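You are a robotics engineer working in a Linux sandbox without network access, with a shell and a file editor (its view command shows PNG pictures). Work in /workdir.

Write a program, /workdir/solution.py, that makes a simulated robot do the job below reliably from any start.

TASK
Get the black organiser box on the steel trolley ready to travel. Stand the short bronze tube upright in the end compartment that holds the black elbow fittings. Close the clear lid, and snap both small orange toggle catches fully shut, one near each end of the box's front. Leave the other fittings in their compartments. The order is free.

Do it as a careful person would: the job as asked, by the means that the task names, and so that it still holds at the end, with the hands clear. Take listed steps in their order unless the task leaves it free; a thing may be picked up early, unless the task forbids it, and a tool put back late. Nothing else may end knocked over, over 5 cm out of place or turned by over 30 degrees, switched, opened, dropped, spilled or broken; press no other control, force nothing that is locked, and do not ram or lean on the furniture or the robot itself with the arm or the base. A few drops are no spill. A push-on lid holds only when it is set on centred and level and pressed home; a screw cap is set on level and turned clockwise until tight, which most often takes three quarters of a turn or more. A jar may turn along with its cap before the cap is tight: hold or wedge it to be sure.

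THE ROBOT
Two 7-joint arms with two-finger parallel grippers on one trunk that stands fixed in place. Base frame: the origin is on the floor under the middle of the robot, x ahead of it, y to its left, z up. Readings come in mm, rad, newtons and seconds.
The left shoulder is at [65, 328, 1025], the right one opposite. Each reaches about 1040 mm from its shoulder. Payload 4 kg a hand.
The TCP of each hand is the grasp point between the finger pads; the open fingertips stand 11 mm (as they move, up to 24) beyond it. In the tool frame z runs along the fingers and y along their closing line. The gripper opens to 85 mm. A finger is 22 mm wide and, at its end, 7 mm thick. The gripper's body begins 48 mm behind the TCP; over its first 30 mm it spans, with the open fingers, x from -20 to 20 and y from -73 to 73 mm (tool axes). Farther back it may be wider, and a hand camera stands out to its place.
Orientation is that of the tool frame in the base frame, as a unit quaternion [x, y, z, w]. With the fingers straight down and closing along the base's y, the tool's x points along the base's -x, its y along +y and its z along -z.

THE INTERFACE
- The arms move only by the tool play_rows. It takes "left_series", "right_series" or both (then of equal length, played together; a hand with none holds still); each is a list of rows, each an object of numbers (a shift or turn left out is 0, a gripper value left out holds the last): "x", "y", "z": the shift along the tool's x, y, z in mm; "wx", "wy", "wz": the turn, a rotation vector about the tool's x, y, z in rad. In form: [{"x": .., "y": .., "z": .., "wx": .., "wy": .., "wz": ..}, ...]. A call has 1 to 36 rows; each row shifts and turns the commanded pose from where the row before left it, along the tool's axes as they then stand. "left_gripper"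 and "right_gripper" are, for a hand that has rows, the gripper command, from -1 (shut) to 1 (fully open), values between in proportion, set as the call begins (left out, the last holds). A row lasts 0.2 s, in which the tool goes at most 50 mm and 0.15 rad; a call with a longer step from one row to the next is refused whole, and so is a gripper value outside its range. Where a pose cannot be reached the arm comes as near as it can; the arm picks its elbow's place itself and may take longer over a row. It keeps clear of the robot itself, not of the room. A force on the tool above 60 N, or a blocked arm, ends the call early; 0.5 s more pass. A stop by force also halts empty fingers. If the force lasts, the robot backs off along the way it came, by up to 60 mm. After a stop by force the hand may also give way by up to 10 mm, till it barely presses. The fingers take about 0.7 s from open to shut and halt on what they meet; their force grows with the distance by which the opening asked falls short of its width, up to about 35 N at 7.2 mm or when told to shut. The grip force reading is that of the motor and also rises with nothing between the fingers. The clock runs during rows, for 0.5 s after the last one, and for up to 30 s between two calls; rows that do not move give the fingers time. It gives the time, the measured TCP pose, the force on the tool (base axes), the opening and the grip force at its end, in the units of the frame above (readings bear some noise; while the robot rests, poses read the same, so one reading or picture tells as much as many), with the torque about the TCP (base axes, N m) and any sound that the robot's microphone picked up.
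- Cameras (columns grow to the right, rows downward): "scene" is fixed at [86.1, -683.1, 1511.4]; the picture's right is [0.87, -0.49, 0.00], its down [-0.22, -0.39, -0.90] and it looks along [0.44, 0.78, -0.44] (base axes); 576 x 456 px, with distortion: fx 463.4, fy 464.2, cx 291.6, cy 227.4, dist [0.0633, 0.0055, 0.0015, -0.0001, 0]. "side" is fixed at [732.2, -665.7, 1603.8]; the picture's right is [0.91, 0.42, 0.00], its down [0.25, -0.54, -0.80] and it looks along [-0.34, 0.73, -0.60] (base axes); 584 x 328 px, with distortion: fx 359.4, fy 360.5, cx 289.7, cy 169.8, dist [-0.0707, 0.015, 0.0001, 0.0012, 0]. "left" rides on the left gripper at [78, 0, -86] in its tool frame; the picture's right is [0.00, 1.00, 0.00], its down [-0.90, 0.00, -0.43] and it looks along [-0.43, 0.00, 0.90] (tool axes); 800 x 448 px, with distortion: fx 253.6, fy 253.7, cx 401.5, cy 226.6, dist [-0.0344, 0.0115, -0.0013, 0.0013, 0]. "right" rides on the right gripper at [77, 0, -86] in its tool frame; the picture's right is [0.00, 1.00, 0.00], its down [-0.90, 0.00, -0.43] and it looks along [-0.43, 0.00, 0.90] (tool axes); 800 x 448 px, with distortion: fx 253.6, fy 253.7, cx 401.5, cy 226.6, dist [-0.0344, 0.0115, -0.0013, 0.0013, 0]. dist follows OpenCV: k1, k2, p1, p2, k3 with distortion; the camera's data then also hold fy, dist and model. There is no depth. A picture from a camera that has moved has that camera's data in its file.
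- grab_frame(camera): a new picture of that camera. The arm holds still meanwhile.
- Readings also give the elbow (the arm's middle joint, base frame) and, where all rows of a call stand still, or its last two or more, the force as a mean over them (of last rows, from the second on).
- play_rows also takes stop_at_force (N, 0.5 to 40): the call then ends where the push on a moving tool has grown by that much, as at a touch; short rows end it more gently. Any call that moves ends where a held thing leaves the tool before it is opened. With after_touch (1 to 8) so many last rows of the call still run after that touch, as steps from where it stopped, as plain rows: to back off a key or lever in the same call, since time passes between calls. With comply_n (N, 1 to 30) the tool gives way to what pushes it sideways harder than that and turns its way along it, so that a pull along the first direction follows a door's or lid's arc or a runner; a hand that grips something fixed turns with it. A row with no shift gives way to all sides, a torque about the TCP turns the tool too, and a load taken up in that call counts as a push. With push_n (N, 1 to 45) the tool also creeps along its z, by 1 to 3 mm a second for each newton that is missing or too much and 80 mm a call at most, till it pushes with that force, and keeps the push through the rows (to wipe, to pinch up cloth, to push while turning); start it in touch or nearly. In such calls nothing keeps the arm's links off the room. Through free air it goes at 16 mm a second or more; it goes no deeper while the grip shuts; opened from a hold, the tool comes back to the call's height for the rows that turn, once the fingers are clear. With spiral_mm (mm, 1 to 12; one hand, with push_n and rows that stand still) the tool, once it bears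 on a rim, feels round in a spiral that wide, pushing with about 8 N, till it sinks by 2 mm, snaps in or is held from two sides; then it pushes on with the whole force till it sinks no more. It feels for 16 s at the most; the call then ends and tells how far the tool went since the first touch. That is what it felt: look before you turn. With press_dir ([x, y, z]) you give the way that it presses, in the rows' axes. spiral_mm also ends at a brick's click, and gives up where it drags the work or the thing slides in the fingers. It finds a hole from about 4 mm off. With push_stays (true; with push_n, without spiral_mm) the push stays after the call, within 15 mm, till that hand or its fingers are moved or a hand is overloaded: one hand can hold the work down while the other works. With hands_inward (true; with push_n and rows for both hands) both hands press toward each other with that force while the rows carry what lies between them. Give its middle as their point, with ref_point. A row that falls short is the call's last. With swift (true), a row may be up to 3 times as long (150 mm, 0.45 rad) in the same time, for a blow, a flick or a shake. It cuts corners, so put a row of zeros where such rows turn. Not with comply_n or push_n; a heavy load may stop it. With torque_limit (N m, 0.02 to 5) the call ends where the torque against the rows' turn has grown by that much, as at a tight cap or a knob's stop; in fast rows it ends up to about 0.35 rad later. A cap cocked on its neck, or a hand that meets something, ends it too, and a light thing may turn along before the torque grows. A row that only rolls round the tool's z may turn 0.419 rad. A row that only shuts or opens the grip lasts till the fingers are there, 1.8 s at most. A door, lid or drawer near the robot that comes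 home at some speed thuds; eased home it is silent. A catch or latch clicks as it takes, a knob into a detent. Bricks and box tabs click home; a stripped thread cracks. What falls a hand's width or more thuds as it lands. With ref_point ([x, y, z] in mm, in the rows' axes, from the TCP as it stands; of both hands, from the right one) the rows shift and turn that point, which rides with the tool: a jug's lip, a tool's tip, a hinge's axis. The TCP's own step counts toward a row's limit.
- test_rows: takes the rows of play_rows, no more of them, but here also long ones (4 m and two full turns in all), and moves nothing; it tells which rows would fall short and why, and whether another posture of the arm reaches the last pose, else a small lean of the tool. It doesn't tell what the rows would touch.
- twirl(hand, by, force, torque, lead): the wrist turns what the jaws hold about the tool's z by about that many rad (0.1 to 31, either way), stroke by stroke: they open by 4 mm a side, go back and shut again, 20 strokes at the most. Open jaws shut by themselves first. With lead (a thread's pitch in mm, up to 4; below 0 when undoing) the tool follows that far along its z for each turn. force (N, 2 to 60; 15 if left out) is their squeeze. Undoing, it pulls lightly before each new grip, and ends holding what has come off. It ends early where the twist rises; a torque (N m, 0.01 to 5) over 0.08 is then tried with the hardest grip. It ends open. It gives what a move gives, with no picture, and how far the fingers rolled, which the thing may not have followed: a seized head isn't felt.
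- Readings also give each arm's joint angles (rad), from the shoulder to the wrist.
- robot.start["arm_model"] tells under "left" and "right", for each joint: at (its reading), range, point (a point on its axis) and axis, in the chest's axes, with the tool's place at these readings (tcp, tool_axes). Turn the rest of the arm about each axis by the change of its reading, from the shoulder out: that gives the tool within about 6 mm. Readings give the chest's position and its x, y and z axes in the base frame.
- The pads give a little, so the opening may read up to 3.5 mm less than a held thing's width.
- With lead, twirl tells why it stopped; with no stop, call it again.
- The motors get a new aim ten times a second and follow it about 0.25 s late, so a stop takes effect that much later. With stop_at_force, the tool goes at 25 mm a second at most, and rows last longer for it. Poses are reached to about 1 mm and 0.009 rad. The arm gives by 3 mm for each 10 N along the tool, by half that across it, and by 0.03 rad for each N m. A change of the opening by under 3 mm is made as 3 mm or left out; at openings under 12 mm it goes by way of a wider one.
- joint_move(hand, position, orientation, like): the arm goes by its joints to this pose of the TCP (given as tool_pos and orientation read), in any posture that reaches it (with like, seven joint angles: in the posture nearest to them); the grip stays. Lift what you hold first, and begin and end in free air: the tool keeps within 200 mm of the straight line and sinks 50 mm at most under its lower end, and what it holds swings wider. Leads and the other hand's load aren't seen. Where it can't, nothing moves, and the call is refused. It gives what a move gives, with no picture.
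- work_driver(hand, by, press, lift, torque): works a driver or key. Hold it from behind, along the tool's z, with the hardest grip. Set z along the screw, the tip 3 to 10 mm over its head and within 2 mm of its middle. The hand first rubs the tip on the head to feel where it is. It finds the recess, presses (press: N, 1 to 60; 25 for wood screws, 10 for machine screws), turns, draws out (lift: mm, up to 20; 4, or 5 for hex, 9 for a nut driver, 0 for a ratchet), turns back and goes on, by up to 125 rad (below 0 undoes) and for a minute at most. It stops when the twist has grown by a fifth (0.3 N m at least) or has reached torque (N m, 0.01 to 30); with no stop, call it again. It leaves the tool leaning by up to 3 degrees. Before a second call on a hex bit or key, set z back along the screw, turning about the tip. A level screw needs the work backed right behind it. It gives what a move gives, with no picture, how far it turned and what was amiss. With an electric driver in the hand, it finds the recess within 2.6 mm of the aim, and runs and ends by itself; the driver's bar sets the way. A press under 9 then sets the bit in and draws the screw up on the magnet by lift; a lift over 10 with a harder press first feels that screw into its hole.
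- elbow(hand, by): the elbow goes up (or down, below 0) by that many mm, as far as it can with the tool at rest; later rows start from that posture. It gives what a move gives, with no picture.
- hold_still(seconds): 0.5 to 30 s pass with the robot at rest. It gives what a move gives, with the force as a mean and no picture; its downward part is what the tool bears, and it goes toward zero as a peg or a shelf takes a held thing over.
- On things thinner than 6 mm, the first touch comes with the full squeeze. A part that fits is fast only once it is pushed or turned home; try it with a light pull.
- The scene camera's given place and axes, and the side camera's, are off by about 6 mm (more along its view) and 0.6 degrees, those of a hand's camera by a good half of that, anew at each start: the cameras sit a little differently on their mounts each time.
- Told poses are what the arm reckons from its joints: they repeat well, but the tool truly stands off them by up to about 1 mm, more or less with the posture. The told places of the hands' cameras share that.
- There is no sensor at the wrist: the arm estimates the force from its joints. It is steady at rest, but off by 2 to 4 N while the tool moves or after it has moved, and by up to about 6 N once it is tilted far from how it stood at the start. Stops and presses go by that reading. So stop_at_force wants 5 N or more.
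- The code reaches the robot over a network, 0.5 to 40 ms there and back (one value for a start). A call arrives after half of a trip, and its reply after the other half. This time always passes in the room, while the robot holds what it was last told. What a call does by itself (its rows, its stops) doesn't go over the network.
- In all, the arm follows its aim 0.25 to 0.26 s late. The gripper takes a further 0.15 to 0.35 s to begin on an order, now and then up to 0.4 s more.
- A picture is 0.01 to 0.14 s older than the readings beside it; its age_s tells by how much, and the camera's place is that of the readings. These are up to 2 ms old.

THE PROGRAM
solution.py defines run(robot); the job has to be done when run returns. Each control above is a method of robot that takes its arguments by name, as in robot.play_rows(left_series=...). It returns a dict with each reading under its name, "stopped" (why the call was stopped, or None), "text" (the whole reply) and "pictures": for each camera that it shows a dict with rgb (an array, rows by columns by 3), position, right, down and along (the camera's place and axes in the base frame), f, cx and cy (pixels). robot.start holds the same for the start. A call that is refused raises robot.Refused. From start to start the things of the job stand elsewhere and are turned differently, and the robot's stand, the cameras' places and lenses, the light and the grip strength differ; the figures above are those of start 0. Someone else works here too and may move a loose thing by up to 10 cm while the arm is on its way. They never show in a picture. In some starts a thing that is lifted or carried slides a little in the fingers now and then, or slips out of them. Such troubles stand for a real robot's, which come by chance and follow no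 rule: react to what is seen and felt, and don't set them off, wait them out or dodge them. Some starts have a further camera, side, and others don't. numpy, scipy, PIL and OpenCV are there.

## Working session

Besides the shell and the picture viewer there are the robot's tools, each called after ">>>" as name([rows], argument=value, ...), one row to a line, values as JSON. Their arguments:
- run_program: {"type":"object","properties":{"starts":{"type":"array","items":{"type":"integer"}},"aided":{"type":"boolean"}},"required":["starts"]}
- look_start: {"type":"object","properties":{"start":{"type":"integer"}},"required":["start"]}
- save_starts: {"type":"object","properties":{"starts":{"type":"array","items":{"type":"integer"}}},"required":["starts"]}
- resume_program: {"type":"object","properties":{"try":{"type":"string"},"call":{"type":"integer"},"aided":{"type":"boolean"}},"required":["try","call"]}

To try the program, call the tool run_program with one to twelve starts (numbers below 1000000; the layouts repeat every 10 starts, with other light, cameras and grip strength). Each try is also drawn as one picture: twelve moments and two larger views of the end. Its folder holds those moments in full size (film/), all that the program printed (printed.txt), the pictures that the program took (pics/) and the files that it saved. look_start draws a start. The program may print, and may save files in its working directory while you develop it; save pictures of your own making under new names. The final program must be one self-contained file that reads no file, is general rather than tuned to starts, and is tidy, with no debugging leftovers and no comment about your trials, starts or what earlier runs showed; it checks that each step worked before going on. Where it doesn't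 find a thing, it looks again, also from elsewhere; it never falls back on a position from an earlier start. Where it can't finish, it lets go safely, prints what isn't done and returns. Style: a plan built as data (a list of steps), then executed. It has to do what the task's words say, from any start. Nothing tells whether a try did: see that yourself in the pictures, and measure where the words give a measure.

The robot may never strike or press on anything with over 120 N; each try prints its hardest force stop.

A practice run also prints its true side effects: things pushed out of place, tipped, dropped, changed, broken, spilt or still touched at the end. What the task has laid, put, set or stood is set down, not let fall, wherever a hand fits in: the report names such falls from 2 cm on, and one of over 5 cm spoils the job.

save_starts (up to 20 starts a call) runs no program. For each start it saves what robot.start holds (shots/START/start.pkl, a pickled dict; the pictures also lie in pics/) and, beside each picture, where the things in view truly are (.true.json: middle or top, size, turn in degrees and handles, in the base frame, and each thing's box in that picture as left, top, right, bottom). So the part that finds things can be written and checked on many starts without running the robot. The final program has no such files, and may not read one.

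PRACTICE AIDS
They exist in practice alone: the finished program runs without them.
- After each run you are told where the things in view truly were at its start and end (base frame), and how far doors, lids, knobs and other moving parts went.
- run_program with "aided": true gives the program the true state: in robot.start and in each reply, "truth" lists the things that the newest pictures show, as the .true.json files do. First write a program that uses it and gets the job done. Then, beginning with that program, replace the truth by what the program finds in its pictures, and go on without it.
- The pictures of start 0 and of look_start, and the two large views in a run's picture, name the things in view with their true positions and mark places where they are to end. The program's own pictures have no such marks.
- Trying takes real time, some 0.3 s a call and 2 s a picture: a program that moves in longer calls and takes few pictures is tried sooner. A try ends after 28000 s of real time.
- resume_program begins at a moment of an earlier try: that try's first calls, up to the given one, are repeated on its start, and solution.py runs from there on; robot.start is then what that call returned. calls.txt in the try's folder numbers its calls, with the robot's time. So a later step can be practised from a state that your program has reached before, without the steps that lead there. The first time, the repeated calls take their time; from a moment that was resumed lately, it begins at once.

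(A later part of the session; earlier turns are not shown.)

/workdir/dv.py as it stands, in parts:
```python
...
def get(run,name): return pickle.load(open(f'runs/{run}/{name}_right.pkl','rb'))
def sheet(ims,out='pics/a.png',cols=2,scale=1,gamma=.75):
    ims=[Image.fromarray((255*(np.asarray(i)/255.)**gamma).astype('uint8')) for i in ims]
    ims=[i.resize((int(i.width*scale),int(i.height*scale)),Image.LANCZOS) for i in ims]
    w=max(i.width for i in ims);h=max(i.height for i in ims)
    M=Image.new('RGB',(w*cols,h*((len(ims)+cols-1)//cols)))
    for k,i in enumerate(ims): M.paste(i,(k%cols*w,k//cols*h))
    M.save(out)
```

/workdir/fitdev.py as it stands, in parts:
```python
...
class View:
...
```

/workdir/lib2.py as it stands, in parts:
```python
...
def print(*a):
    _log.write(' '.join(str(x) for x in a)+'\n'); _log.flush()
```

```bash
cd /workdir; cat fitdev.py; cat dv.py cam.py kin.py
```

```text
import numpy as np,cv2,pickle,itertools,sys
from scipy.spatial.transform import Rotation as Rot
from scipy.spatial import ConvexHull
from scipy.optimize import least_squares
from scipy.ndimage import map_coordinates
from dv import get,sheet
np.set_printoptions(precision=1,suppress=True,linewidth=200)
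def rz(a):
    c,s=np.cos(np.radians(a)),np.sin(np.radians(a)); return np.array([[c,-s,0],[s,c,0],[0,0,1]])
def ry(a):
    c,s=np.cos(np.radians(a)),np.sin(np.radians(a)); return np.array([[c,0,s],[0,1,0],[-s,0,c]])
def cuboid(x,y,z): return np.array(list(itertools.product(x,y,z)),float)
class View:
    def __init__(s,p):
        s.p=p; rgb=p['rgb'].astype('f4')
        top=rgb[:250].reshape(-1,3); g=top.mean(1); w=np.median(top[(g>np.percentile(g,45))&(top.max(1)<252)],axis=0)
        s.w=w; rgb=rgb*(200/w); s.rgb=rgb
        b=cv2.GaussianBlur(rgb,(0,0),0.7); s.gray=b.mean(2); s.warm=b[...,0]-b[...,2]
        s.orange=(s.warm>0.55*b[...,0])&(s.warm>30)&(b[...,1]-b[...,2]<0.66*s.warm)
        s.A=np.array([p['right'],p['down'],p['along']]); s.pos=np.array(p['position'])
    def project(s,X,m):
        p=s.p; c=((X-s.pos)@s.A.T-m[:3])@Rot.from_rotvec(np.radians(m[3:])).as_matrix()
        x,y=c[:,0]/c[:,2],c[:,1]/c[:,2]; k1,k2,p1,p2,k3=p['dist']; r=x*x+y*y; g=1+r*(k1+r*(k2+r*k3))
        return np.c_[p['f']*(x*g+2*p1*x*y+p2*(r+2*x*x))+p['cx'],p['fy']*(y*g+p1*(r+2*y*y)+2*p2*x*y)+p['cy']]
D0=dict(bx0=-109,bx1=109,by=165,bz=45,hx0=-123,hx1=-111,hy=76,hz0=18,hz1=34,pn0=-12,pn1=-8,ps0=-9,ps1=30,pw=26,kn0=-12,kn1=7,ks0=29,ks1=33,kw=27)
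def parts(b,D):
    out=[('dark',cuboid((D['bx0'],D['bx1']),(-D['by'],D['by']),(0,D['bz']))),('orange',cuboid((D['hx0'],D['hx1']),(-D['hy'],D['hy']),(D['hz0'],D['hz1'])))]
    for sy,a in((-1,b[4]),(1,b[5])):
        for c in(cuboid((D['pn0'],D['pn1']),(-D['pw'],D['pw']),(D['ps0'],D['ps1'])),cuboid((D['kn0'],D['kn1']),(-D['kw'],D['kw']),(D['ks0'],D['ks1']))):
            out.append(('orange',c@ry(-a).T+[-106,125*sy,30]))
    return [(k,c@rz(b[3]).T+b[:3]) for k,c in out]
def measure(v,P,m,reach):
    Wt=[];ch=[];n=8*len(P)
    for k,(kind,c) in enumerate(P):
        flat=(c-v.pos)@v.A.T; hull=ConvexHull(flat[:,:2]/flat[:,2:]).vertices
        for i,j in zip(hull,np.roll(hull,-1)):
            L=np.linalg.norm(c[i]-c[j]); N=int(L/(12 if kind=='dark' else 6))
            for t in (np.arange(N)+1)/(N+1):
                Wt.append((8*k+i,8*k+j,t)); ch.append(kind=='dark')
    Wt=np.array(Wt); dark=np.array(ch); V=np.vstack([c for _,c in P]); i,j,t=Wt[:,0].astype(int),Wt[:,1].astype(int),Wt[:,2:]
    X=V[i]*(1-t)+V[j]*t; uv=v.project(X,m); d=v.project(X+0.01*(V[j]-V[i]),m)-uv
    nrm=np.c_[d[:,1],-d[:,0]]/np.linalg.norm(d,axis=1)[:,None]
    S=np.arange(-reach-2,reach+2.1,0.5); G=uv[:,None]+S[None,:,None]*nrm[:,None]
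    smp=lambda im:map_coordinates(im.astype('f4'),[G[...,1],G[...,0]],order=1,mode='nearest')
    gray,warm,org=smp(v.gray),smp(v.warm),smp(v.orange)>0.5
    prof=np.where(dark[:,None],-gray,warm); drop=(prof[:,3:-5]-prof[:,5:-3])
    gate=np.where(dark[:,None],(gray[:,:-8]<70)&(gray[:,8:]>85)&(warm[:,8:]<40),org[:,:-8]&~org[:,8:])
    sc=np.where(gate,drop*(1-0.5*np.abs(S[4:-4])/reach),0); k=np.clip(sc.argmax(1),1,sc.shape[1]-2); a=np.arange(len(k))
    l,c,r=drop[a,k-1],drop[a,k],drop[a,k+1]; off=S[4:-4][k]+0.25*np.clip((r-l)/np.maximum(2*c-l-r,1e-3),-2,2)
    ok=(sc.max(1)>10)&(uv[:,1]<255)&(uv[:,1]>3)&(uv[:,0]>3)&(uv[:,0]<796)
    return i[ok],j[ok],t[ok],(uv+off[:,None]*nrm)[ok],nrm[ok]
def resid(v,P,m,ms):
    i,j,t,uv,n=ms; V=np.vstack([c for _,c in P]); return ((v.project(V[i]*(1-t)+V[j]*t,m)-uv)*n).sum(1)
def truthbox(tr):
    T={t['name']:t for t in tr}; a=np.array(T['far organiser catch']['pivot']); b=np.array(T['near organiser catch']['pivot'])
    yaw=np.degrees(np.arctan2(-(a-b)[0],(a-b)[1])); return np.r_[(a+b)/2+rz(yaw)@[106,0,-30],yaw,45,45]
SIG=np.array([3,3,4,.35,.35,.35])
def soft(r,c): return r/np.sqrt(1+(r/c)**2)**0.5 if 0 else np.sign(r)*c*np.sqrt(np.log1p((r/c)**2))
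def fit(views,b,D,m=None):
    x=np.r_[b,np.zeros(6)]
    for reach in(12,8,4,3):
        ms=[measure(v,parts(x[:6],D),x[6:],reach) for v in views]
        def f(x):
            P=parts(x[:6],D); return np.r_[soft(np.concatenate([resid(v,P,x[6:],q) for v,q in zip(views,ms)]),reach/4),x[6:]/SIG*2]
        x=least_squares(f,x,max_nfev=10).x
    return x,ms
if __name__=='__main__':
    runs=[f'007_start{s}' for s in(1,2,4,5,7,9)]
    data=[([View(get(r,f'v{k}')[0]) for k in range(6)],truthbox(get(r,'v0')[1])) for r in runs]
    D=dict(D0); keys=list(D); X=[np.r_[b,np.zeros(6)] for v,b in data]
    X=[fit(v,b,D)[0] for v,b in data]
    for it,reach in enumerate((6,4,3,3)):
        MS=[[measure(v,parts(x[:6],D),x[6:],reach) for v in vs] for (vs,b),x in zip(data,X)]
        def f(z):
            DD=dict(zip(keys,z[:len(keys)])); out=[(z[:len(keys)]-np.array(list(D0.values())))*0.3]
            for k,(vs,b) in enumerate(data):
                x=z[len(keys)+12*k:][:12]; P=parts(x[:6],DD)
                out+=[soft(resid(v,P,x[6:],q),1.0) for v,q in zip(vs,MS[k])]+[x[6:]/SIG*2,(x[:6]-b)*[8,8,20,10,20,20]]
            return np.concatenate(out)
        R=least_squares(f,np.r_[list(D.values()),np.concatenate(X)],max_nfev=6); z=R.x
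        D=dict(zip(keys,z[:len(keys)])); X=list(z[len(keys):].reshape(-1,12)); print(np.std(R.fun),{k:round(float(v),1) for k,v in D.items()})
    pickle.dump((D,X),open('dims.pkl','wb'))
    for (vs,b),x in zip(data,X):
        y,ms=fit(vs[:4],b+[5,-4,4,1,0,0],D); print(y[:6]-b,y[6:],x[6:],[len(q[0]) for q in ms],vs[0].w)
    ims=[]
    for k,vi in((0,1),(2,3),(3,4),(5,2)):
        v=data[k][0][vi]; im=cv2.resize(np.clip(v.rgb,0,255).astype('u1'),None,fx=2,fy=2,interpolation=cv2.INTER_CUBIC); q=MS[k][vi]; r=resid(v,parts(X[k][:6],D),X[k][6:],q)
        for p,e in zip(q[3],r): cv2.circle(im,tuple(int(round(2*u+.5)) for u in p),2,(0,255,0) if abs(e)<1 else (255,0,255),-1)
        ims.append(im[:620,350:1250])
    sheet(ims,scale=.85)
import pickle,sys,numpy as np
from PIL import Image,ImageDraw
def get(run,name): return pickle.load(open(f'runs/{run}/{name}_right.pkl','rb'))
def sheet(ims,out='pics/a.png',cols=2,scale=1,gamma=.75):
    ims=[Image.fromarray((255*(np.asarray(i)/255.)**gamma).astype('uint8')) for i in ims]
    ims=[i.resize((int(i.width*scale),int(i.height*scale)),Image.LANCZOS) for i in ims]
    w=max(i.width for i in ims);h=max(i.height for i in ims)
    M=Image.new('RGB',(w*cols,h*((len(ims)+cols-1)//cols)))
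    for k,i in enumerate(ims): M.paste(i,(k%cols*w,k//cols*h))
    M.save(out)
import json,numpy as np,cv2
from PIL import Image,ImageDraw
def load(f):
    p=json.load(open(f.replace('.png','.json'))); p['rgb']=np.array(Image.open(f).convert('RGB'))
    for k in('position','right','down','along','dist'): p[k]=np.array(p[k],float)
    return p
def K(p): return np.array([[p['f'],0,p['cx']],[0,p.get('fy',p['f']),p['cy']],[0,0,1.]])
def proj(p,X):
    X=np.atleast_2d(np.array(X,float))-p['position']
    c=X@np.array([p['right'],p['down'],p['along']]).T
    x,y=c[:,0]/c[:,2],c[:,1]/c[:,2]; k1,k2,p1,p2,k3=p['dist']; r=x*x+y*y; g=1+r*(k1+r*(k2+r*k3))
    return np.c_[p['f']*(x*g+2*p1*x*y+p2*(r+2*x*x))+p['cx'],p['fy']*(y*g+p1*(r+2*y*y)+2*p2*x*y)+p['cy']]
def ray(p,uv):
    n=cv2.undistortPoints(np.array(uv,float).reshape(-1,1,2),K(p),p['dist']).reshape(-1,2)
    return n[:,:1]*p['right']+n[:,1:]*p['down']+p['along']
def onplane(p,uv,v,ax=2):
    d=ray(p,uv); return p['position']+d*((v-p['position'][ax])/d[:,ax])[:,None]
def ortho(p,o,a,b,ra,rb,s=4):
    A=np.arange(ra[0],ra[1],1/s*np.sign(ra[1]-ra[0]));B=np.arange(rb[0],rb[1],1/s*np.sign(rb[1]-rb[0]))
    X=np.array(o)+A[None,:,None]*np.array(a)+B[:,None,None]*np.array(b)
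    uv=proj(p,X.reshape(-1,3)).reshape(len(B),len(A),2).astype('f4')
    im=cv2.remap(p['rgb'],uv[...,0],uv[...,1],cv2.INTER_CUBIC)
    return im
def grid(im,ra,rb,s,step=10,gamma=.7):
    im=Image.fromarray((255*(im/255.)**gamma).astype('uint8')); d=ImageDraw.Draw(im,'RGBA')
    for v in range(int(min(ra)//step*step),int(max(ra))+1,step):
        u=abs(v-ra[0])*s; d.line([(u,0),(u,im.height)],fill=(0,255,0,70)); d.text((u+2,2),str(v),fill=(255,0,0))
    for v in range(int(min(rb)//step*step),int(max(rb))+1,step):
        u=abs(v-rb[0])*s; d.line([(0,u),(im.width,u)],fill=(0,255,0,70)); d.text((2,u+2),str(v),fill=(255,0,0))
    return im
import numpy as np,pickle
from scipy.spatial.transform import Rotation as Rot
class Arm:
    def __init__(s,m):
        s.q0=np.array(m['at']); s.lim=np.array(m['range']); s.pt=np.array(m['point'])+[0,0,1025]; s.ax=np.array(m['axis']); s.ax/=np.linalg.norm(s.ax,axis=1)[:,None]
        s.tcp=np.array(m['tcp'])+[0,0,1025]; s.T=np.array(m['tool_axes']).T
    def fk(s,q):
        R=np.eye(3);t=np.zeros(3);P=[];A=[]
        Rs=Rot.from_rotvec(s.ax*(q-s.q0)[:,None]).as_matrix()
        for i in range(7):
            P.append(R@s.pt[i]+t);A.append(R@s.ax[i])
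            t=t+R@(s.pt[i]-Rs[i]@s.pt[i]);R=R@Rs[i]
        return R@s.tcp+t,R@s.T,np.array(P),np.array(A)
    def ik(s,p,M,q,margin=0.1):
        q=np.array(q,float)
        for i in range(80):
            x,R,P,A=s.fk(q)
            e=np.r_[(p-x)/300,Rot.from_matrix(M@R.T).as_rotvec()]
            if np.abs(e).max()<1e-3: return q
            J=np.vstack([np.cross(A,x-P).T/300,A.T])
            d=J.T@np.linalg.solve(J@J.T+1e-3*np.eye(6),e)
            q=np.clip(q+d*min(1,0.3/np.abs(d).max()),s.lim[:,0]+margin,s.lim[:,1]-margin)
        return None
```

```bash
cd /workdir; cat exp3.py; echo ------; cat exp4.py
```

```text
def run(robot):
    r=R2(robot)
    B=rz(0); yaw=0; O=np.array([586,-120,920.])
    W=lambda *p:O+B@np.array(p,float)
    def corner(a):
        a=np.radians(a); return np.array([-106-33*np.sin(a)-12*np.cos(a),30+33*np.cos(a)-12*np.sin(a)])
    for holder,pusher,s in(('right','left',-1),('left','right',1)):
        N=tool(s*90,35); off=np.array([-7.5,0,0])-24.3*N[:,2]
        def P(a,y,dx=0): c=corner(a); return W(c[0]+dx,y,c[1]-12)+off
        H=tool(0,20); hp=W(110+4.4+11.7+7,s*125,44)-H[:,2]*24.3
        r.go(holder,[(W(-100,s*200,170),H),(hp+[0,0,50],H),(hp,H)],grip=-1)
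        r.go(holder,[(hp+[-6,0,0],H)],step=2); show(r)
        r.go(pusher,[(W(-190,-s*160,150),tool(s*30,25)),(W(-190,0,150),N),(P(45,s*130,-15)+[0,0,50],N),(P(45,s*130,-15),N)],grip=-1); r.go(pusher,[(P(45,s*130,-6),N)],pad=3); show(r)
        r.go(pusher,[(P(a,s*130)+[0,0,1.5],N) for a in (45,38,30,22,15,10)],step=3,pad=3); show(r)
        for dx in (0,3,6,9,12,15,18):
            r.both({pusher:P(0,s*130,dx),holder:hp+[-6-dx,0,0]},3,pad=3); show(r)
        r.pic('scene'); r.pic(pusher)
        r.both({pusher:P(0,s*130,-4),holder:hp+[-2,0,0]},4); show(r)
        r.both({pusher:P(0,s*130,-30),holder:hp+[10,0,0]},4); show(r)
        r.go(pusher,[(P(0,s*130,-30)+[0,0,80],N),(W(-190,0,150),N),(W(-200,-s*260,170),tool(0,20))])
        r.go(holder,[(hp+[10,0,60],H),(W(-200,s*260,170),H)]); show(r)
    r.go('right',[(W(-150,0,160),tool(yaw,30))]); r.pic('right'); show(r)
------
def run(robot):
    r=R2(robot)
    T={t['name']:t for t in (r.truth['things'] if isinstance(r.truth,dict) else r.truth)}
    for h,y in(('right',-335),('left',335)):
        r.last=robot.joint_move(hand=h,position=[380,y,1130],orientation=Rot.from_matrix(tool(0,20)).as_quat().tolist(),like=[0,0,0,1.7,0,1.1,0]); r.sync(h)
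    r.go('left',[([300,480,1130],tool(20,0))])
    def look(name):
        p=r.pic('right',name); x=pickle.load(open(name+'_right.pkl','rb'))[1]
        pickle.dump((dict(p),x,R.pose(r,'right'),r.last['right_opening']),open(name+'_right.pkl','wb'))
        T.update({t['name']:t for t in x})
    r.go('right',[([420,-70,1190],tool(0,35))],pad=2); look('v0')
    def frame():
        c=T['organiser box front compartment']; a=np.array(T['far organiser catch']['pivot']); b=np.array(T['near organiser catch']['pivot'])
        yaw=np.degrees(np.arctan2(-(a-b)[0],(a-b)[1])); B=rz(yaw); O=(a+b)/2+B@[106,0,-30]
        return yaw,(lambda *p:O+B@np.array(p,float))
    yaw,W=frame()
    r.go('right',[(W(-110,-70,190),tool(yaw+45,25))],pad=2); look('v1')
    r.go('right',[(W(-110,70,190),tool(yaw-40,25))],pad=2); look('v2')
    r.go('right',[(W(-170,0,130),tool(yaw,55))],pad=2); look('v3')
    r.go('right',[(W(-125,-100,150),tool(yaw,30))],pad=2); look('v4')
    r.go('right',[(W(-125,100,170),tool(yaw,30))],pad=2); look('v5')
    for k in range(3):
        b=np.array(T['bronze bush']['centre']); b[2]=920
        py=45 if b[1]>290 or b[0]>590 else 10
        M=tool(py,30); d=M[:,2]; f=rz(py)[:,0]
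        tip=b+3*f+[0,0,11.5]
        r.go('right',[(tip-d*24.3+[0,0,100],M)],grip=g(48),pad=2); look(f'h{k}')
        if np.hypot(*(T['bronze bush']['centre']-b)[:2])<3: break
        print('MOVED',b,T['bronze bush'])
    for dz in (7,3.5):
        r.go('right',[(tip-d*24.3+[0,0,dz],M)],grip=g(48),step=15)
        r.go('right',[],grip=-1,pad=1); r.go('right',[],grip=g(48),pad=1)
    r.go('right',[(tip-d*24.3,M)],step=8,pad=2); look('g0')
    r.go('right',[],grip=-1,pad=1); look('g1')
    r.go('right',[(tip-d*24.3+[0,0,65],M)],step=15); look('g2'); print(T['bronze bush'])
    yaw,W=frame()
    N=tool(yaw,30); tip=W(45,-98,15.5)-N[:,2]*24.3
    r.go('right',[(W(-20,150,105),tool(20,30)),(W(0,-98,105),N),(tip+[0,0,55],N)],pad=2); look('c0'); print(T['bronze bush'])
    r.go('right',[(tip+[0,0,10],N)],step=10)
    r.go('right',[(tip+[0,0,-4],N)],step=1.5,stop_at_force=6); look('c1')
    r.go('right',[],grip=g(32),pad=2)
    r.go('right',[(tip+[0,0,60],N)],step=15,pad=2); look('c2')
    r.go('right',[(W(-125,-100,150),N)],pad=2); look('c3'); print(T['bronze bush'])
    yaw,W=frame()
    def lid(a,rho,n):
        a=np.radians(a); return W(112-rho*np.cos(a)+n*np.sin(a),0,46+rho*np.sin(a)+n*np.cos(a))
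    def strad(a,w,back=0):
        t=np.interp(a,[5,75],[55,28]); M=tool(yaw,t)@rz(90)
        return lid(a,204,6.5-0.13*(90-a-t))-M[:,2]*(tipl(w)+back),M
    r.go('right',[(W(-110,0,310),tool(yaw,35))],grip=1,pad=2); look('l0')
    p,M=strad(75,34)
    r.go('right',[(W(-70,0,335),M),(p+[-15,0,45],M),(p,M)],pad=1); look('l1')
    r.go('right',[],grip=g(34),pad=1); show(r)
    r.go('right',[strad(a,34) for a in np.linspace(75,40,14)[1:]]); show(r)
    r.go('right',[strad(a,34) for a in np.linspace(40,6,18)[1:]]); show(r); look('l2')
    p,M=strad(6,34); B=rz(yaw)
    r.go('right',[(p+B@[-9,0,-4],M),(p+B@[-22,0,-10],M)],step=1.5); show(r)
    r.go('right',[(p+B@[-50,0,10],M),(W(-150,0,170),tool(yaw,30))],grip=g(34),pad=2); look('l3')
    r.go('right',[(W(-170,0,110),tool(yaw,45))],grip=1,pad=2); look('l4')
```

```bash
cd /workdir; python3 -c "
from dv import *
sheet([get(f'007_start{s}','v0')[0]['rgb'] for s in (1,2,4,5,7,9)],out='pics/a.png')
sheet([get(f'007_start{s}',n)[0]['rgb'] for s,n in ((1,'v4'),(2,'v5'),(4,'h0'),(5,'g0'),(7,'g0'),(9,'g2'))],out='pics/b.png')
sheet([get(f'007_start{s}',n)[0]['rgb'] for s,n in ((1,'c0'),(2,'c2'),(4,'c3'),(5,'l0'),(9,'l3'),(9,'l4'))],out='pics/c.png')
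print(get('007_start9','v0')[1])
"
```

```text
[{'name': 'bronze bush', 'centre': [654.0, 116.0, 931.0], 'size': [30.0, 26.0, 22.0], 'yaw': 108.0, 'tilt': 0, 'foot_top_z': [920.0, 942.0]}, {'name': 'organiser box front compartment', 'top': [600.0, -265.0, 924.0], 'size': [200.0, 96.0], 'yaw': -6.0}, {'name': 'organiser box lid', 'centre': [700.0, -165.0, 1076.0], 'handles': [[671.0, -162.0, 1185.0]], 'moves': 'turns', 'axis': [0.1, 0.99, 0.0], 'pivot': [722.0, -167.0, 966.0], 'now': 75.0, 'shut_open': [0.0, 100.0]}, {'name': 'near organiser catch', 'centre': [472.0, -268.0, 957.0], 'handles': [[463.0, -267.0, 963.0]], 'moves': 'turns', 'axis': [-0.1, -0.99, 0.0], 'pivot': [493.0, -270.0, 950.0], 'now': 45.0, 'shut_open': [0.0, 70.0]}, {'name': 'far organiser catch', 'centre': [497.0, -19.0, 957.0], 'handles': [[489.0, -18.0, 963.0]], 'moves': 'turns', 'axis': [-0.1, -0.99, 0.0], 'pivot': [518.0, -21.0, 950.0], 'now': 45.0, 'shut_open': [0.0, 70.0]}, {'name': 'six millimetre push-in fitting', 'centre': [542.0, -73.0, 938.0], 'size': [18.0, 15.0, 29.0], 'yaw': -4.0, 'tilt': 0, 'foot_top_z': [924.0, 953.0]}, {'name': 'six millimetre push-in fitting', 'centre': [594.0, -80.0, 938.0], 'size': [18.0, 15.0, 29.0], 'yaw': -5.0, 'tilt': 0, 'foot_top_z': [924.0, 953.0]}, {'name': 'slot nut', 'centre': [533.0, -182.0, 928.0], 'size': [22.0, 14.0, 8.0], 'yaw': -11.0, 'tilt': 0, 'foot_top_z': [924.0, 932.0]}, {'name': 'slot nut', 'centre': [563.0, -184.0, 928.0], 'size': [22.0, 14.0, 8.0], 'yaw': -1.0, 'tilt': 0, 'foot_top_z': [924.0, 932.0]}, {'name': 'six millimetre push-in fitting', 'centre': [619.0, -80.0, 938.0], 'size': [18.0, 15.0, 29.0], 'yaw': -8.0, 'tilt': 0, 'foot_top_z': [924.0, 953.0]}, {'name': 'six millimetre elbow fitting', 'centre': [524.0, -238.0, 932.0], 'size': [31.0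, 32.0, 16.0], 'yaw': -5.0, 'tilt': 0, 'foot_top_z': [924.0, 940.0]}, {'name': 'organiser box', 'centre': [604.0, -155.0, 942.0], 'size': [234.0, 330.0, 45.0], 'yaw': -6.0, 'tilt': 0, 'foot_top_z': [920.0, 965.0]}, {'name': 'slot nut', 'centre': [593.0, -187.0, 928.0], 'size': [22.0, 14.0, 8.0], 'yaw': -6.0, 'tilt': 0, 'foot_top_z': [924.0, 932.0]}, {'name': 'six millimetre push-in fitting', 'centre': [644.0, -85.0, 938.0], 'size': [18.0, 15.0, 29.0], 'yaw': -7.0, 'tilt': 0, 'foot_top_z': [924.0, 953.0]}, {'name': 'six millimetre elbow fitting', 'centre': [564.0, -241.0, 932.0], 'size': [31.0, 32.0, 16.0], 'yaw': -5.0, 'tilt': 0, 'foot_top_z': [924.0, 940.0]}, {'name': 'six millimetre elbow fitting', 'centre': [520.0, -277.0, 932.0], 'size': [31.0, 32.0, 16.0], 'yaw': -10.0, 'tilt': 0, 'foot_top_z': [924.0, 940.0]}]
```

View /workdir/pics/a.png

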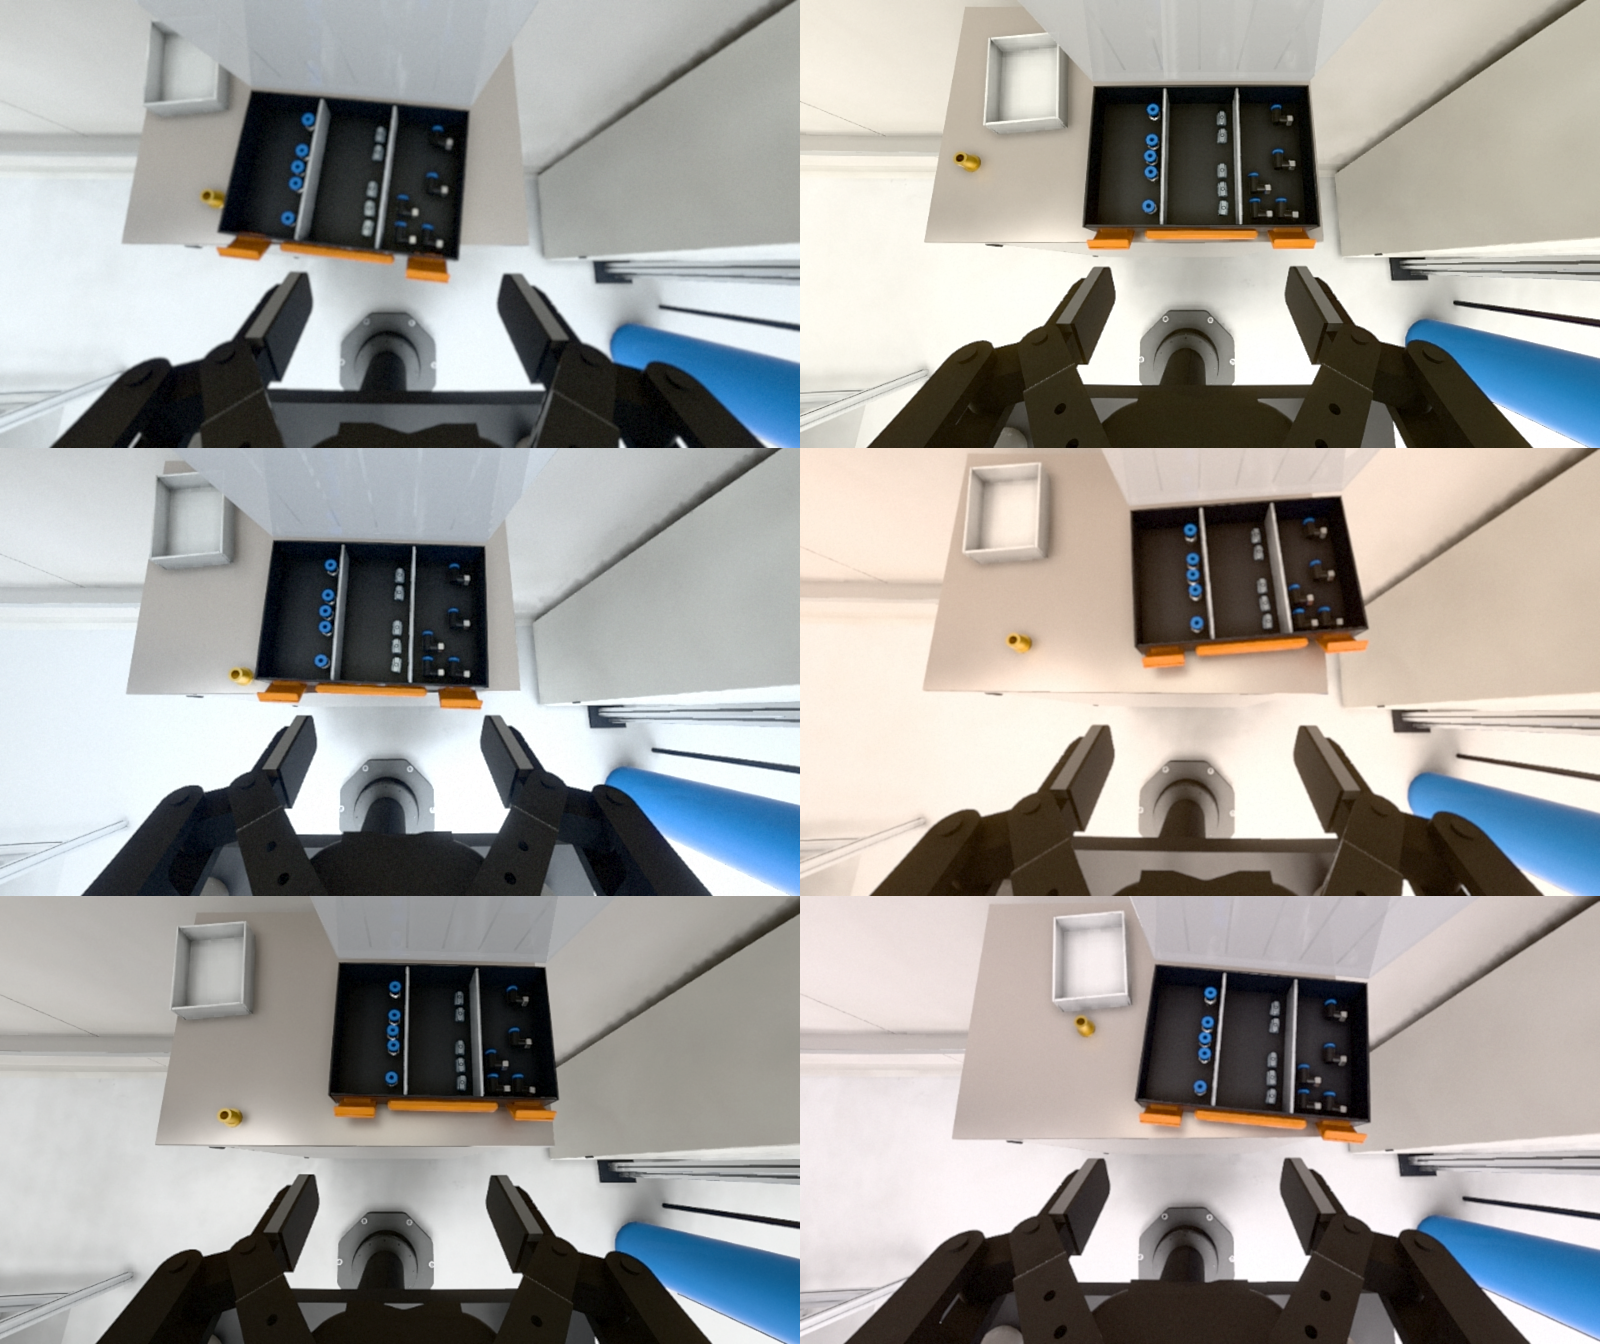

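View /workdir/pics/b.png

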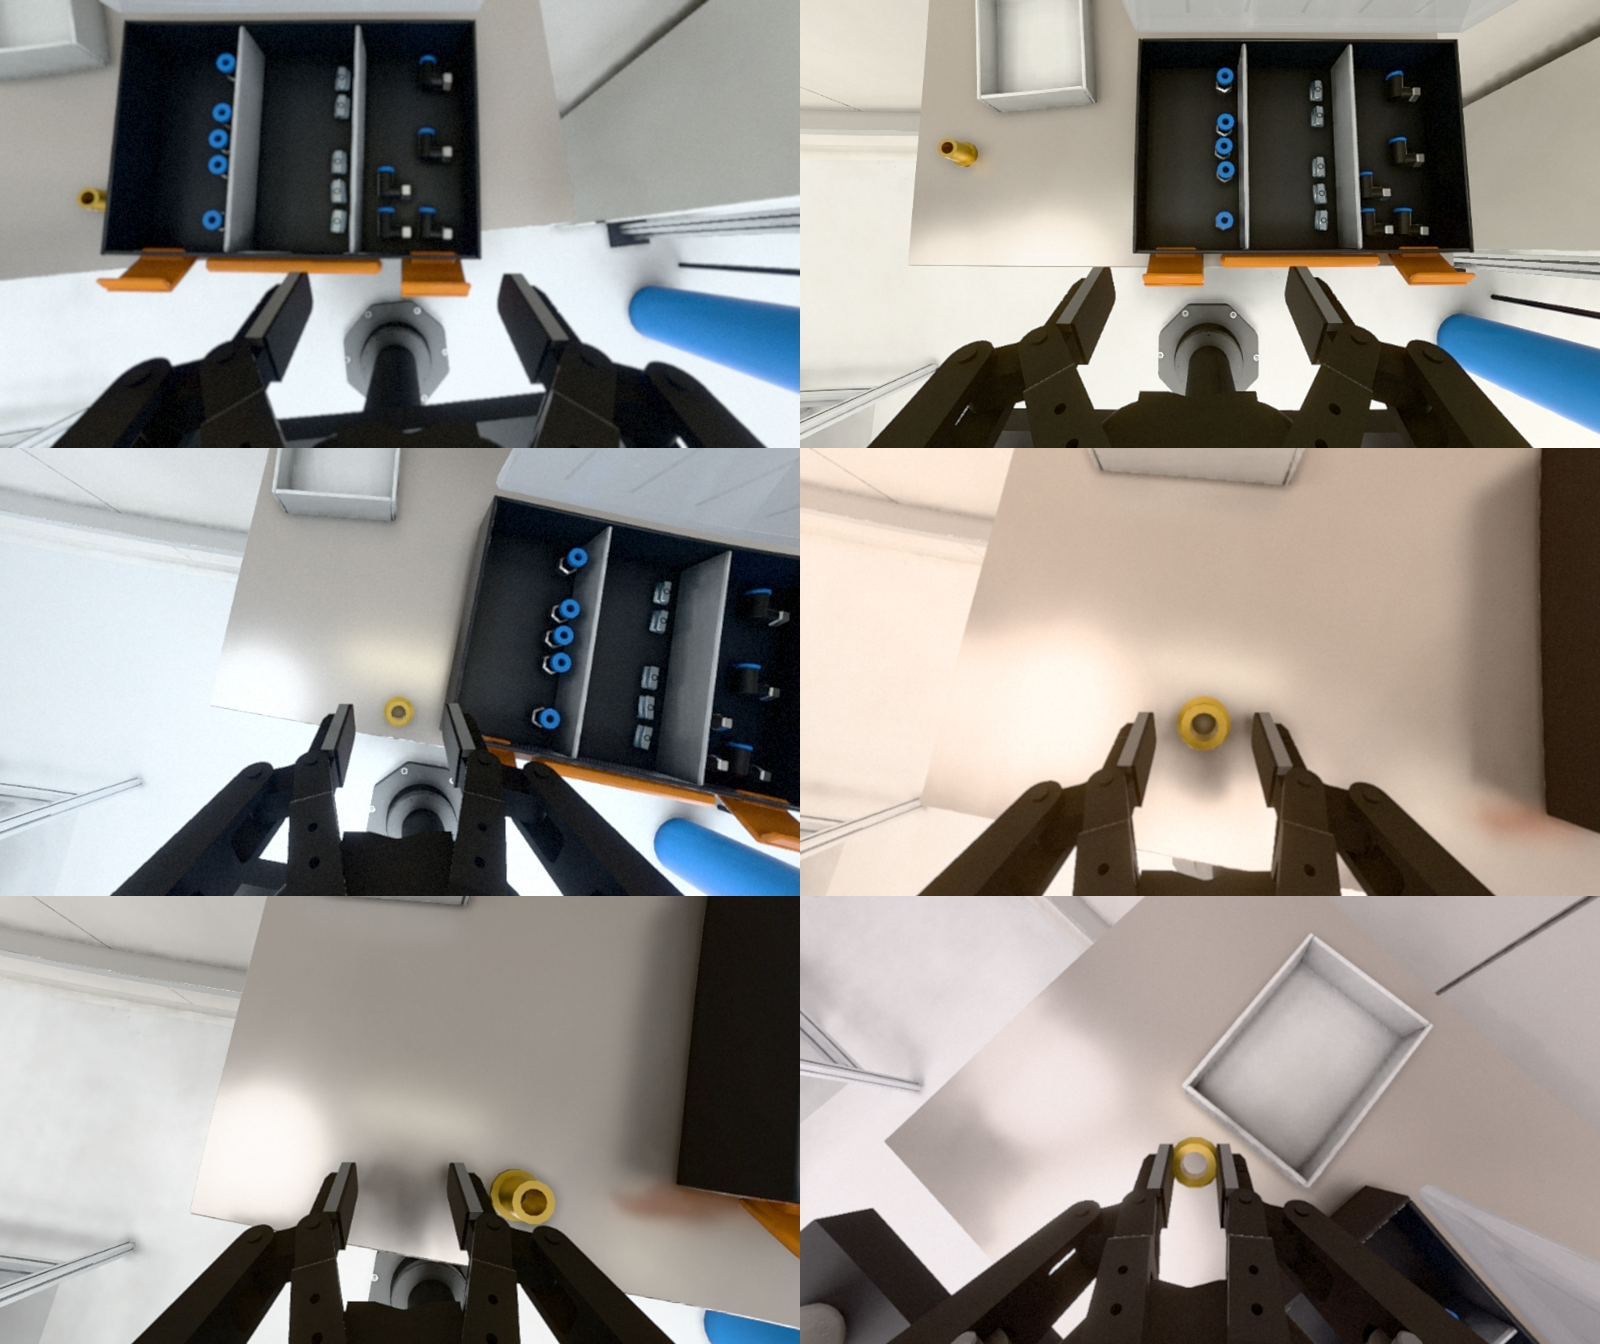

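View /workdir/pics/c.png

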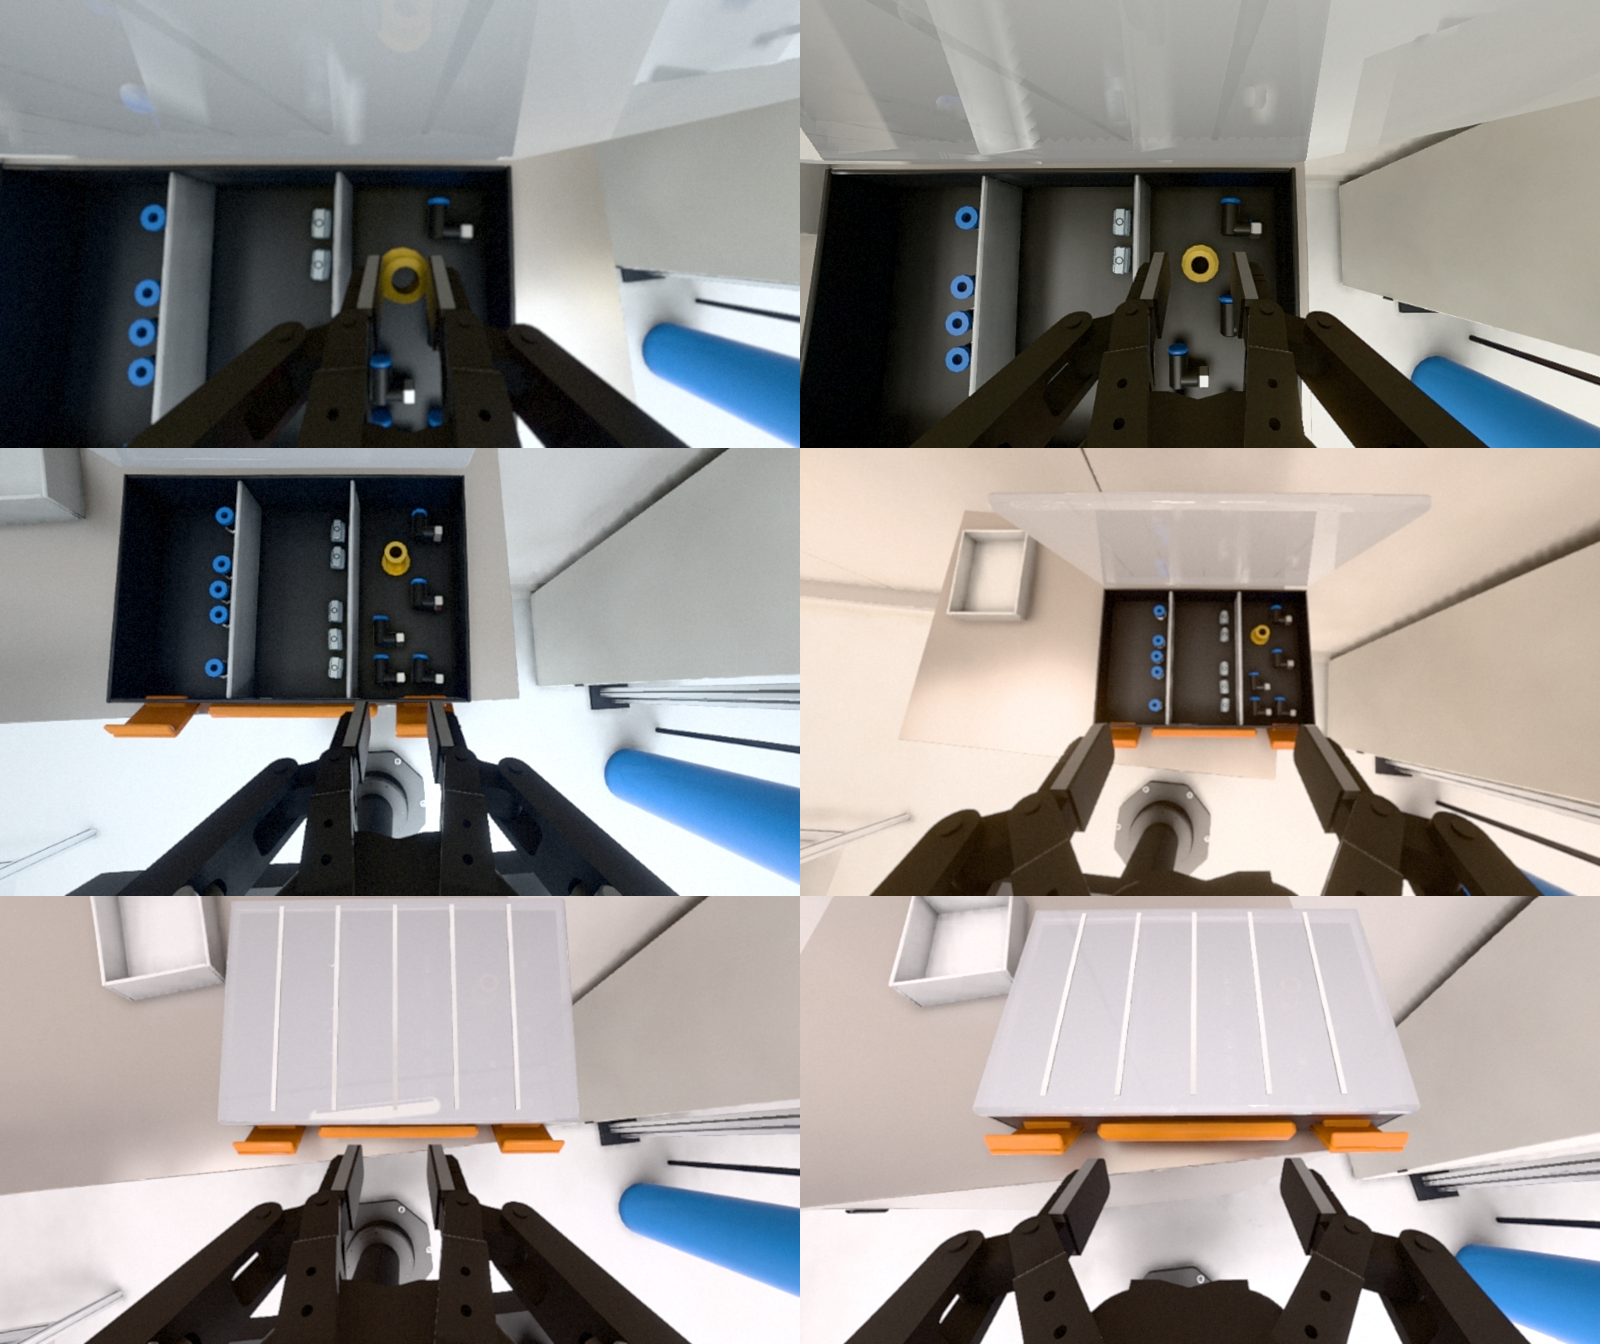

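```bash
cd /workdir; cat > t1.py <<'E'
import numpy as np,cv2
from dv import *
from fitdev import View
np.set_printoptions(precision=2,suppress=True,linewidth=200)
for s in (1,2,4,5,7,9):
    out=[]
    for n in 'v0 v1 v3 v4 h0 g0 g2 c0 c1 c2 c3 l3'.split():
        p,tr,pose,op=get(f'007_start{s}',n); v=View(p)
        lid=[t['now'] for t in tr if t['name'].endswith('lid')]
        out.append(f"{n}:{v.w.astype(int)}{lid}")
    print(s,' '.join(out))
    for n in('v0','v5','h0','c3'):
        v=View(get(f'007_start{s}',n)[0]); b=cv2.GaussianBlur(v.rgb,(0,0),.7); w=b[...,0]-b[...,2]; m=(w>.45*b[...,0])&(w>30)
        h=(b[...,1]-b[...,2])[m]/w[m]; print('   ',n,np.histogram(h,np.arange(.3,1.01,.05))[0])
E
python3 t1.py; cat runs/007_start7/calls.txt | head -20; ls runs/007_start7 runs/007_start7/pics | head -60; cat runs/007_start7/pics/*right.json | head -c 900
```

```text
1 v0:[165 169 171][75.0] v1:[175 182 185][75.0] v3:[172 179 180][75.0] v4:[146 146 140][75.0] h0:[184 187 184][75.0] g0:[168 167 158][75.0] g2:[182 184 182][75.0] c0:[153 159 164][75.9] c1:[140 145 148][75.9] c2:[144 150 154][75.9] c3:[153 153 146][75.9] l3:[183 191 197][-0.0]
    v0 [ 180  485 1268 1221    2   13   27  257   60    0    0    0    0    0]
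    v5 [ 322 1288 3520 1403    0    0   36  416  183    0    0    0    0    0]
    h0 [  90  389 1201  469    0    0    5  134  589    0    0    0    0    0]
    c3 [ 331  834 3045 2335    1    2    6  164  664  101    0    0    0    0]
2 v0:[193 186 173][75.0] v1:[206 200 186][75.0] v3:[194 192 181][75.0] v4:[171 164 146][75.0] h0:[225 218 201][75.0] g0:[229 225 209][75.0] g2:[229 222 205][75.0] c0:[173 172 165][75.4] c1:[166 165 158][75.4] c2:[152 151 145][75.7] c3:[157 151 135][75.7] l3:[181 179 172][-0.0]
    v0 [   5   77 1134 2044    6    4    6  106  230    0    0    0    0    0]
    v5 [  14  266 1761 4502  104   17   13  345  487    0    0    0    0    0]
    h0 [  0   0   0   0   0   0   0   7 332 273   0   0   0   0]
    c3 [  19  456 2241 3437   19   11   62  365  504  178    0    0    0    0]
4 v0:[175 181 184][75.0] v1:[158 165 169][75.0] v3:[155 163 169][75.0] v4:[144 148 148][75.0] h0:[203 206 204][75.0] g0:[169 169 165][75.0] g2:[189 192 184][75.0] c0:[157 163 168][75.8] c1:[150 156 160][75.8] c2:[153 160 165][75.8] c3:[151 155 153][75.8] l3:[144 150 154][-0.0]
    v0 [ 119  486 1191 1110    1   17   79  210   13    0    0    0    0    0]
    v5 [ 369 1639 2644  871    0    0  114  347   72    0    0    0    0    0]
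    h0 [ 409 1163 2813  768    0    0   10   69  524    3    0    0    0    0]
    c3 [ 383 1531 3394  383    0    8   12  311  435    1    0    0    0    0]
5 v0:[212 190 174][75.0] v1:[201 180 163][75.0] v3:[210 190 175][75.0] v4:[186 165 143][75.0] h0:[232 208 187][75.0] g0:[197 169 148][75.0] g2:[230 205 185][75.0] c0:[202 184 173][75.3] c1:[177 162 152][75.3] c2:[193 177 166][75.4] c3:[195 172 150][75.4] l3:[194 177 166][-0.0]
    v0 [  63  448 1577 1569   25   14   23  219   78    0    0    0    0    0]
    v5 [  80  922 3487 2725  113  106  188  374   56    0    0    0    0    0]
    h0 [ 204  736 1877 1809  200    0   26   68  567    0    0    0    0    0]
    c3 [  94 1311 3050 2179   46   65   83  263  435  115    0    0    0    0]
7 v0:[157 153 148][75.0] v1:[166 162 160][75.0] v3:[207 206 206][75.0] v4:[145 141 133][75.0] h0:[183 181 175][75.0] g0:[177 172 166][75.0] g2:[171 168 162][75.0] c0:[173 171 170][75.5] c1:[174 172 169][75.5] c2:[193 190 190][75.9] c3:[139 136 128][75.9] l3:[165 166 167][-0.0]
    v0 [  76  583  979 1417  369   24   21  105  177    0    0    0    0    0]
    v5 [  59  468 2728 3082   72   55   43  295   52    2    0    0    0    0]
    h0 [ 125 1012 2373 1888  202    0   19   79  584    0    0    0    0    0]
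    c3 [  67 1004 3398 1835   20    7   19  428  616   15    0    0    0    0]
9 v0:[199 187 184][75.0] v1:[189 179 180][75.0] v3:[198 185 188][75.0] v4:[181 168 161][75.0] h0:[225 211 208][75.0] g0:[214 200 196][75.0] g2:[207 195 195][75.0] c0:[185 174 175][75.4] c1:[172 160 160][75.4] c2:[179 167 169][75.6] c3:[178 165 158][75.6] l3:[191 182 188][-0.0]
    v0 [ 170  716 1438  916    2   20   36  238    9    0    0    0    0    0]
    v5 [  98  879 2869 2488   33   37   13  214  354    0    0    0    0    0]
    h0 [  0   0   0   0   0   2  18  83 359 102   0   0   0   0]
    c3 [ 223 1202 3767  857    3   17   55  295  471    0    0    0    0    0]
1 8.3 s joint_move
2 16.7 s joint_move
3 18.6 s play_rows
4 21.5 s play_rows
5 21.5 s grab_frame
6 24.3 s play_rows
7 24.3 s grab_frame
8 27.9 s play_rows
9 27.9 s grab_frame
10 30.5 s play_rows
11 30.5 s grab_frame
12 33.2 s play_rows
13 33.2 s grab_frame
14 35.6 s play_rows
15 35.6 s grab_frame
16 38.1 s play_rows
17 38.2 s grab_frame
18 40.1 s play_rows
19 41.5 s play_rows
20 43.0 s play_rows
runs/007_start7:
c0_right.pkl
c1_right.pkl
c2_right.pkl
c3_right.pkl
calls.txt
film
film.png
g0_right.pkl
g1_right.pkl
g2_right.pkl
h0_right.pkl
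l0_right.pkl
l1_right.pkl
l2_right.pkl
l3_right.pkl
l4_right.pkl
log.txt
pics
printed.txt
solution.py
v0_right.pkl
v1_right.pkl
v2_right.pkl
v3_right.pkl
v4_right.pkl
v5_right.pkl

runs/007_start7/pics:
000_left.json
000_left.png
000_right.json
000_right.png
000_scene.json
000_scene.png
000_side.json
000_side.png
007_right.json
007_right.png
010_right.json
010_right.png
012_right.json
012_right.png
015_right.json
015_right.png
017_right.json
017_right.png
020_right.json
020_right.png
022_right.json
022_right.png
032_right.json
032_right.png
034_right.json
034_right.png
036_right.json
036_right.png
039_right.json
039_right.png
042_right.json
{"position": [297.2, -335.8, 1215.7], "right": [-0.0002, 1.0, -0.0006], "down": [0.9029, 0.0004, 0.4298], "along": [0.4298, -0.0005, -0.9029], "f": 253.6, "cx": 401.5, "cy": 226.6, "fy": 253.7, "dist": [-0.0344, 0.0115, -0.0013, 0.0013, 0], "model": "radial", "age_s": 0.037}{"position": [434.5, -69.6, 1304.2], "right": [-0.0025, -1.0, 0.0039], "down": [-0.986, 0.0017, -0.1667], "along": [0.1667, -0.0043, -0.986], "f": 253.6, "cx": 401.5, "cy": 226.6, "fy": 253.7, "dist": [-0.0344, 0.0115, -0.0013, 0.0013, 0], "model": "radial", "age_s": 0.018}{"position": [558.3, -178.1, 1220.2], "right": [0.6951, -0.7189, -0.0026], "down": [-0.7189, -0.6951, 0.007], "along": [-0.0068, -0.003, -1.0], "f": 253.6, "cx": 401.5, "cy": 226.6, "fy": 253.7, "dist": [-0.0344, 0.0115, -0.0013, 0.0013, 0], "model": "radial", "age_s": 0.04}{"position": [562.7, -82.1, 1220.1], "right": [-0.6561, -0.7547, 0.0019], "d
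```

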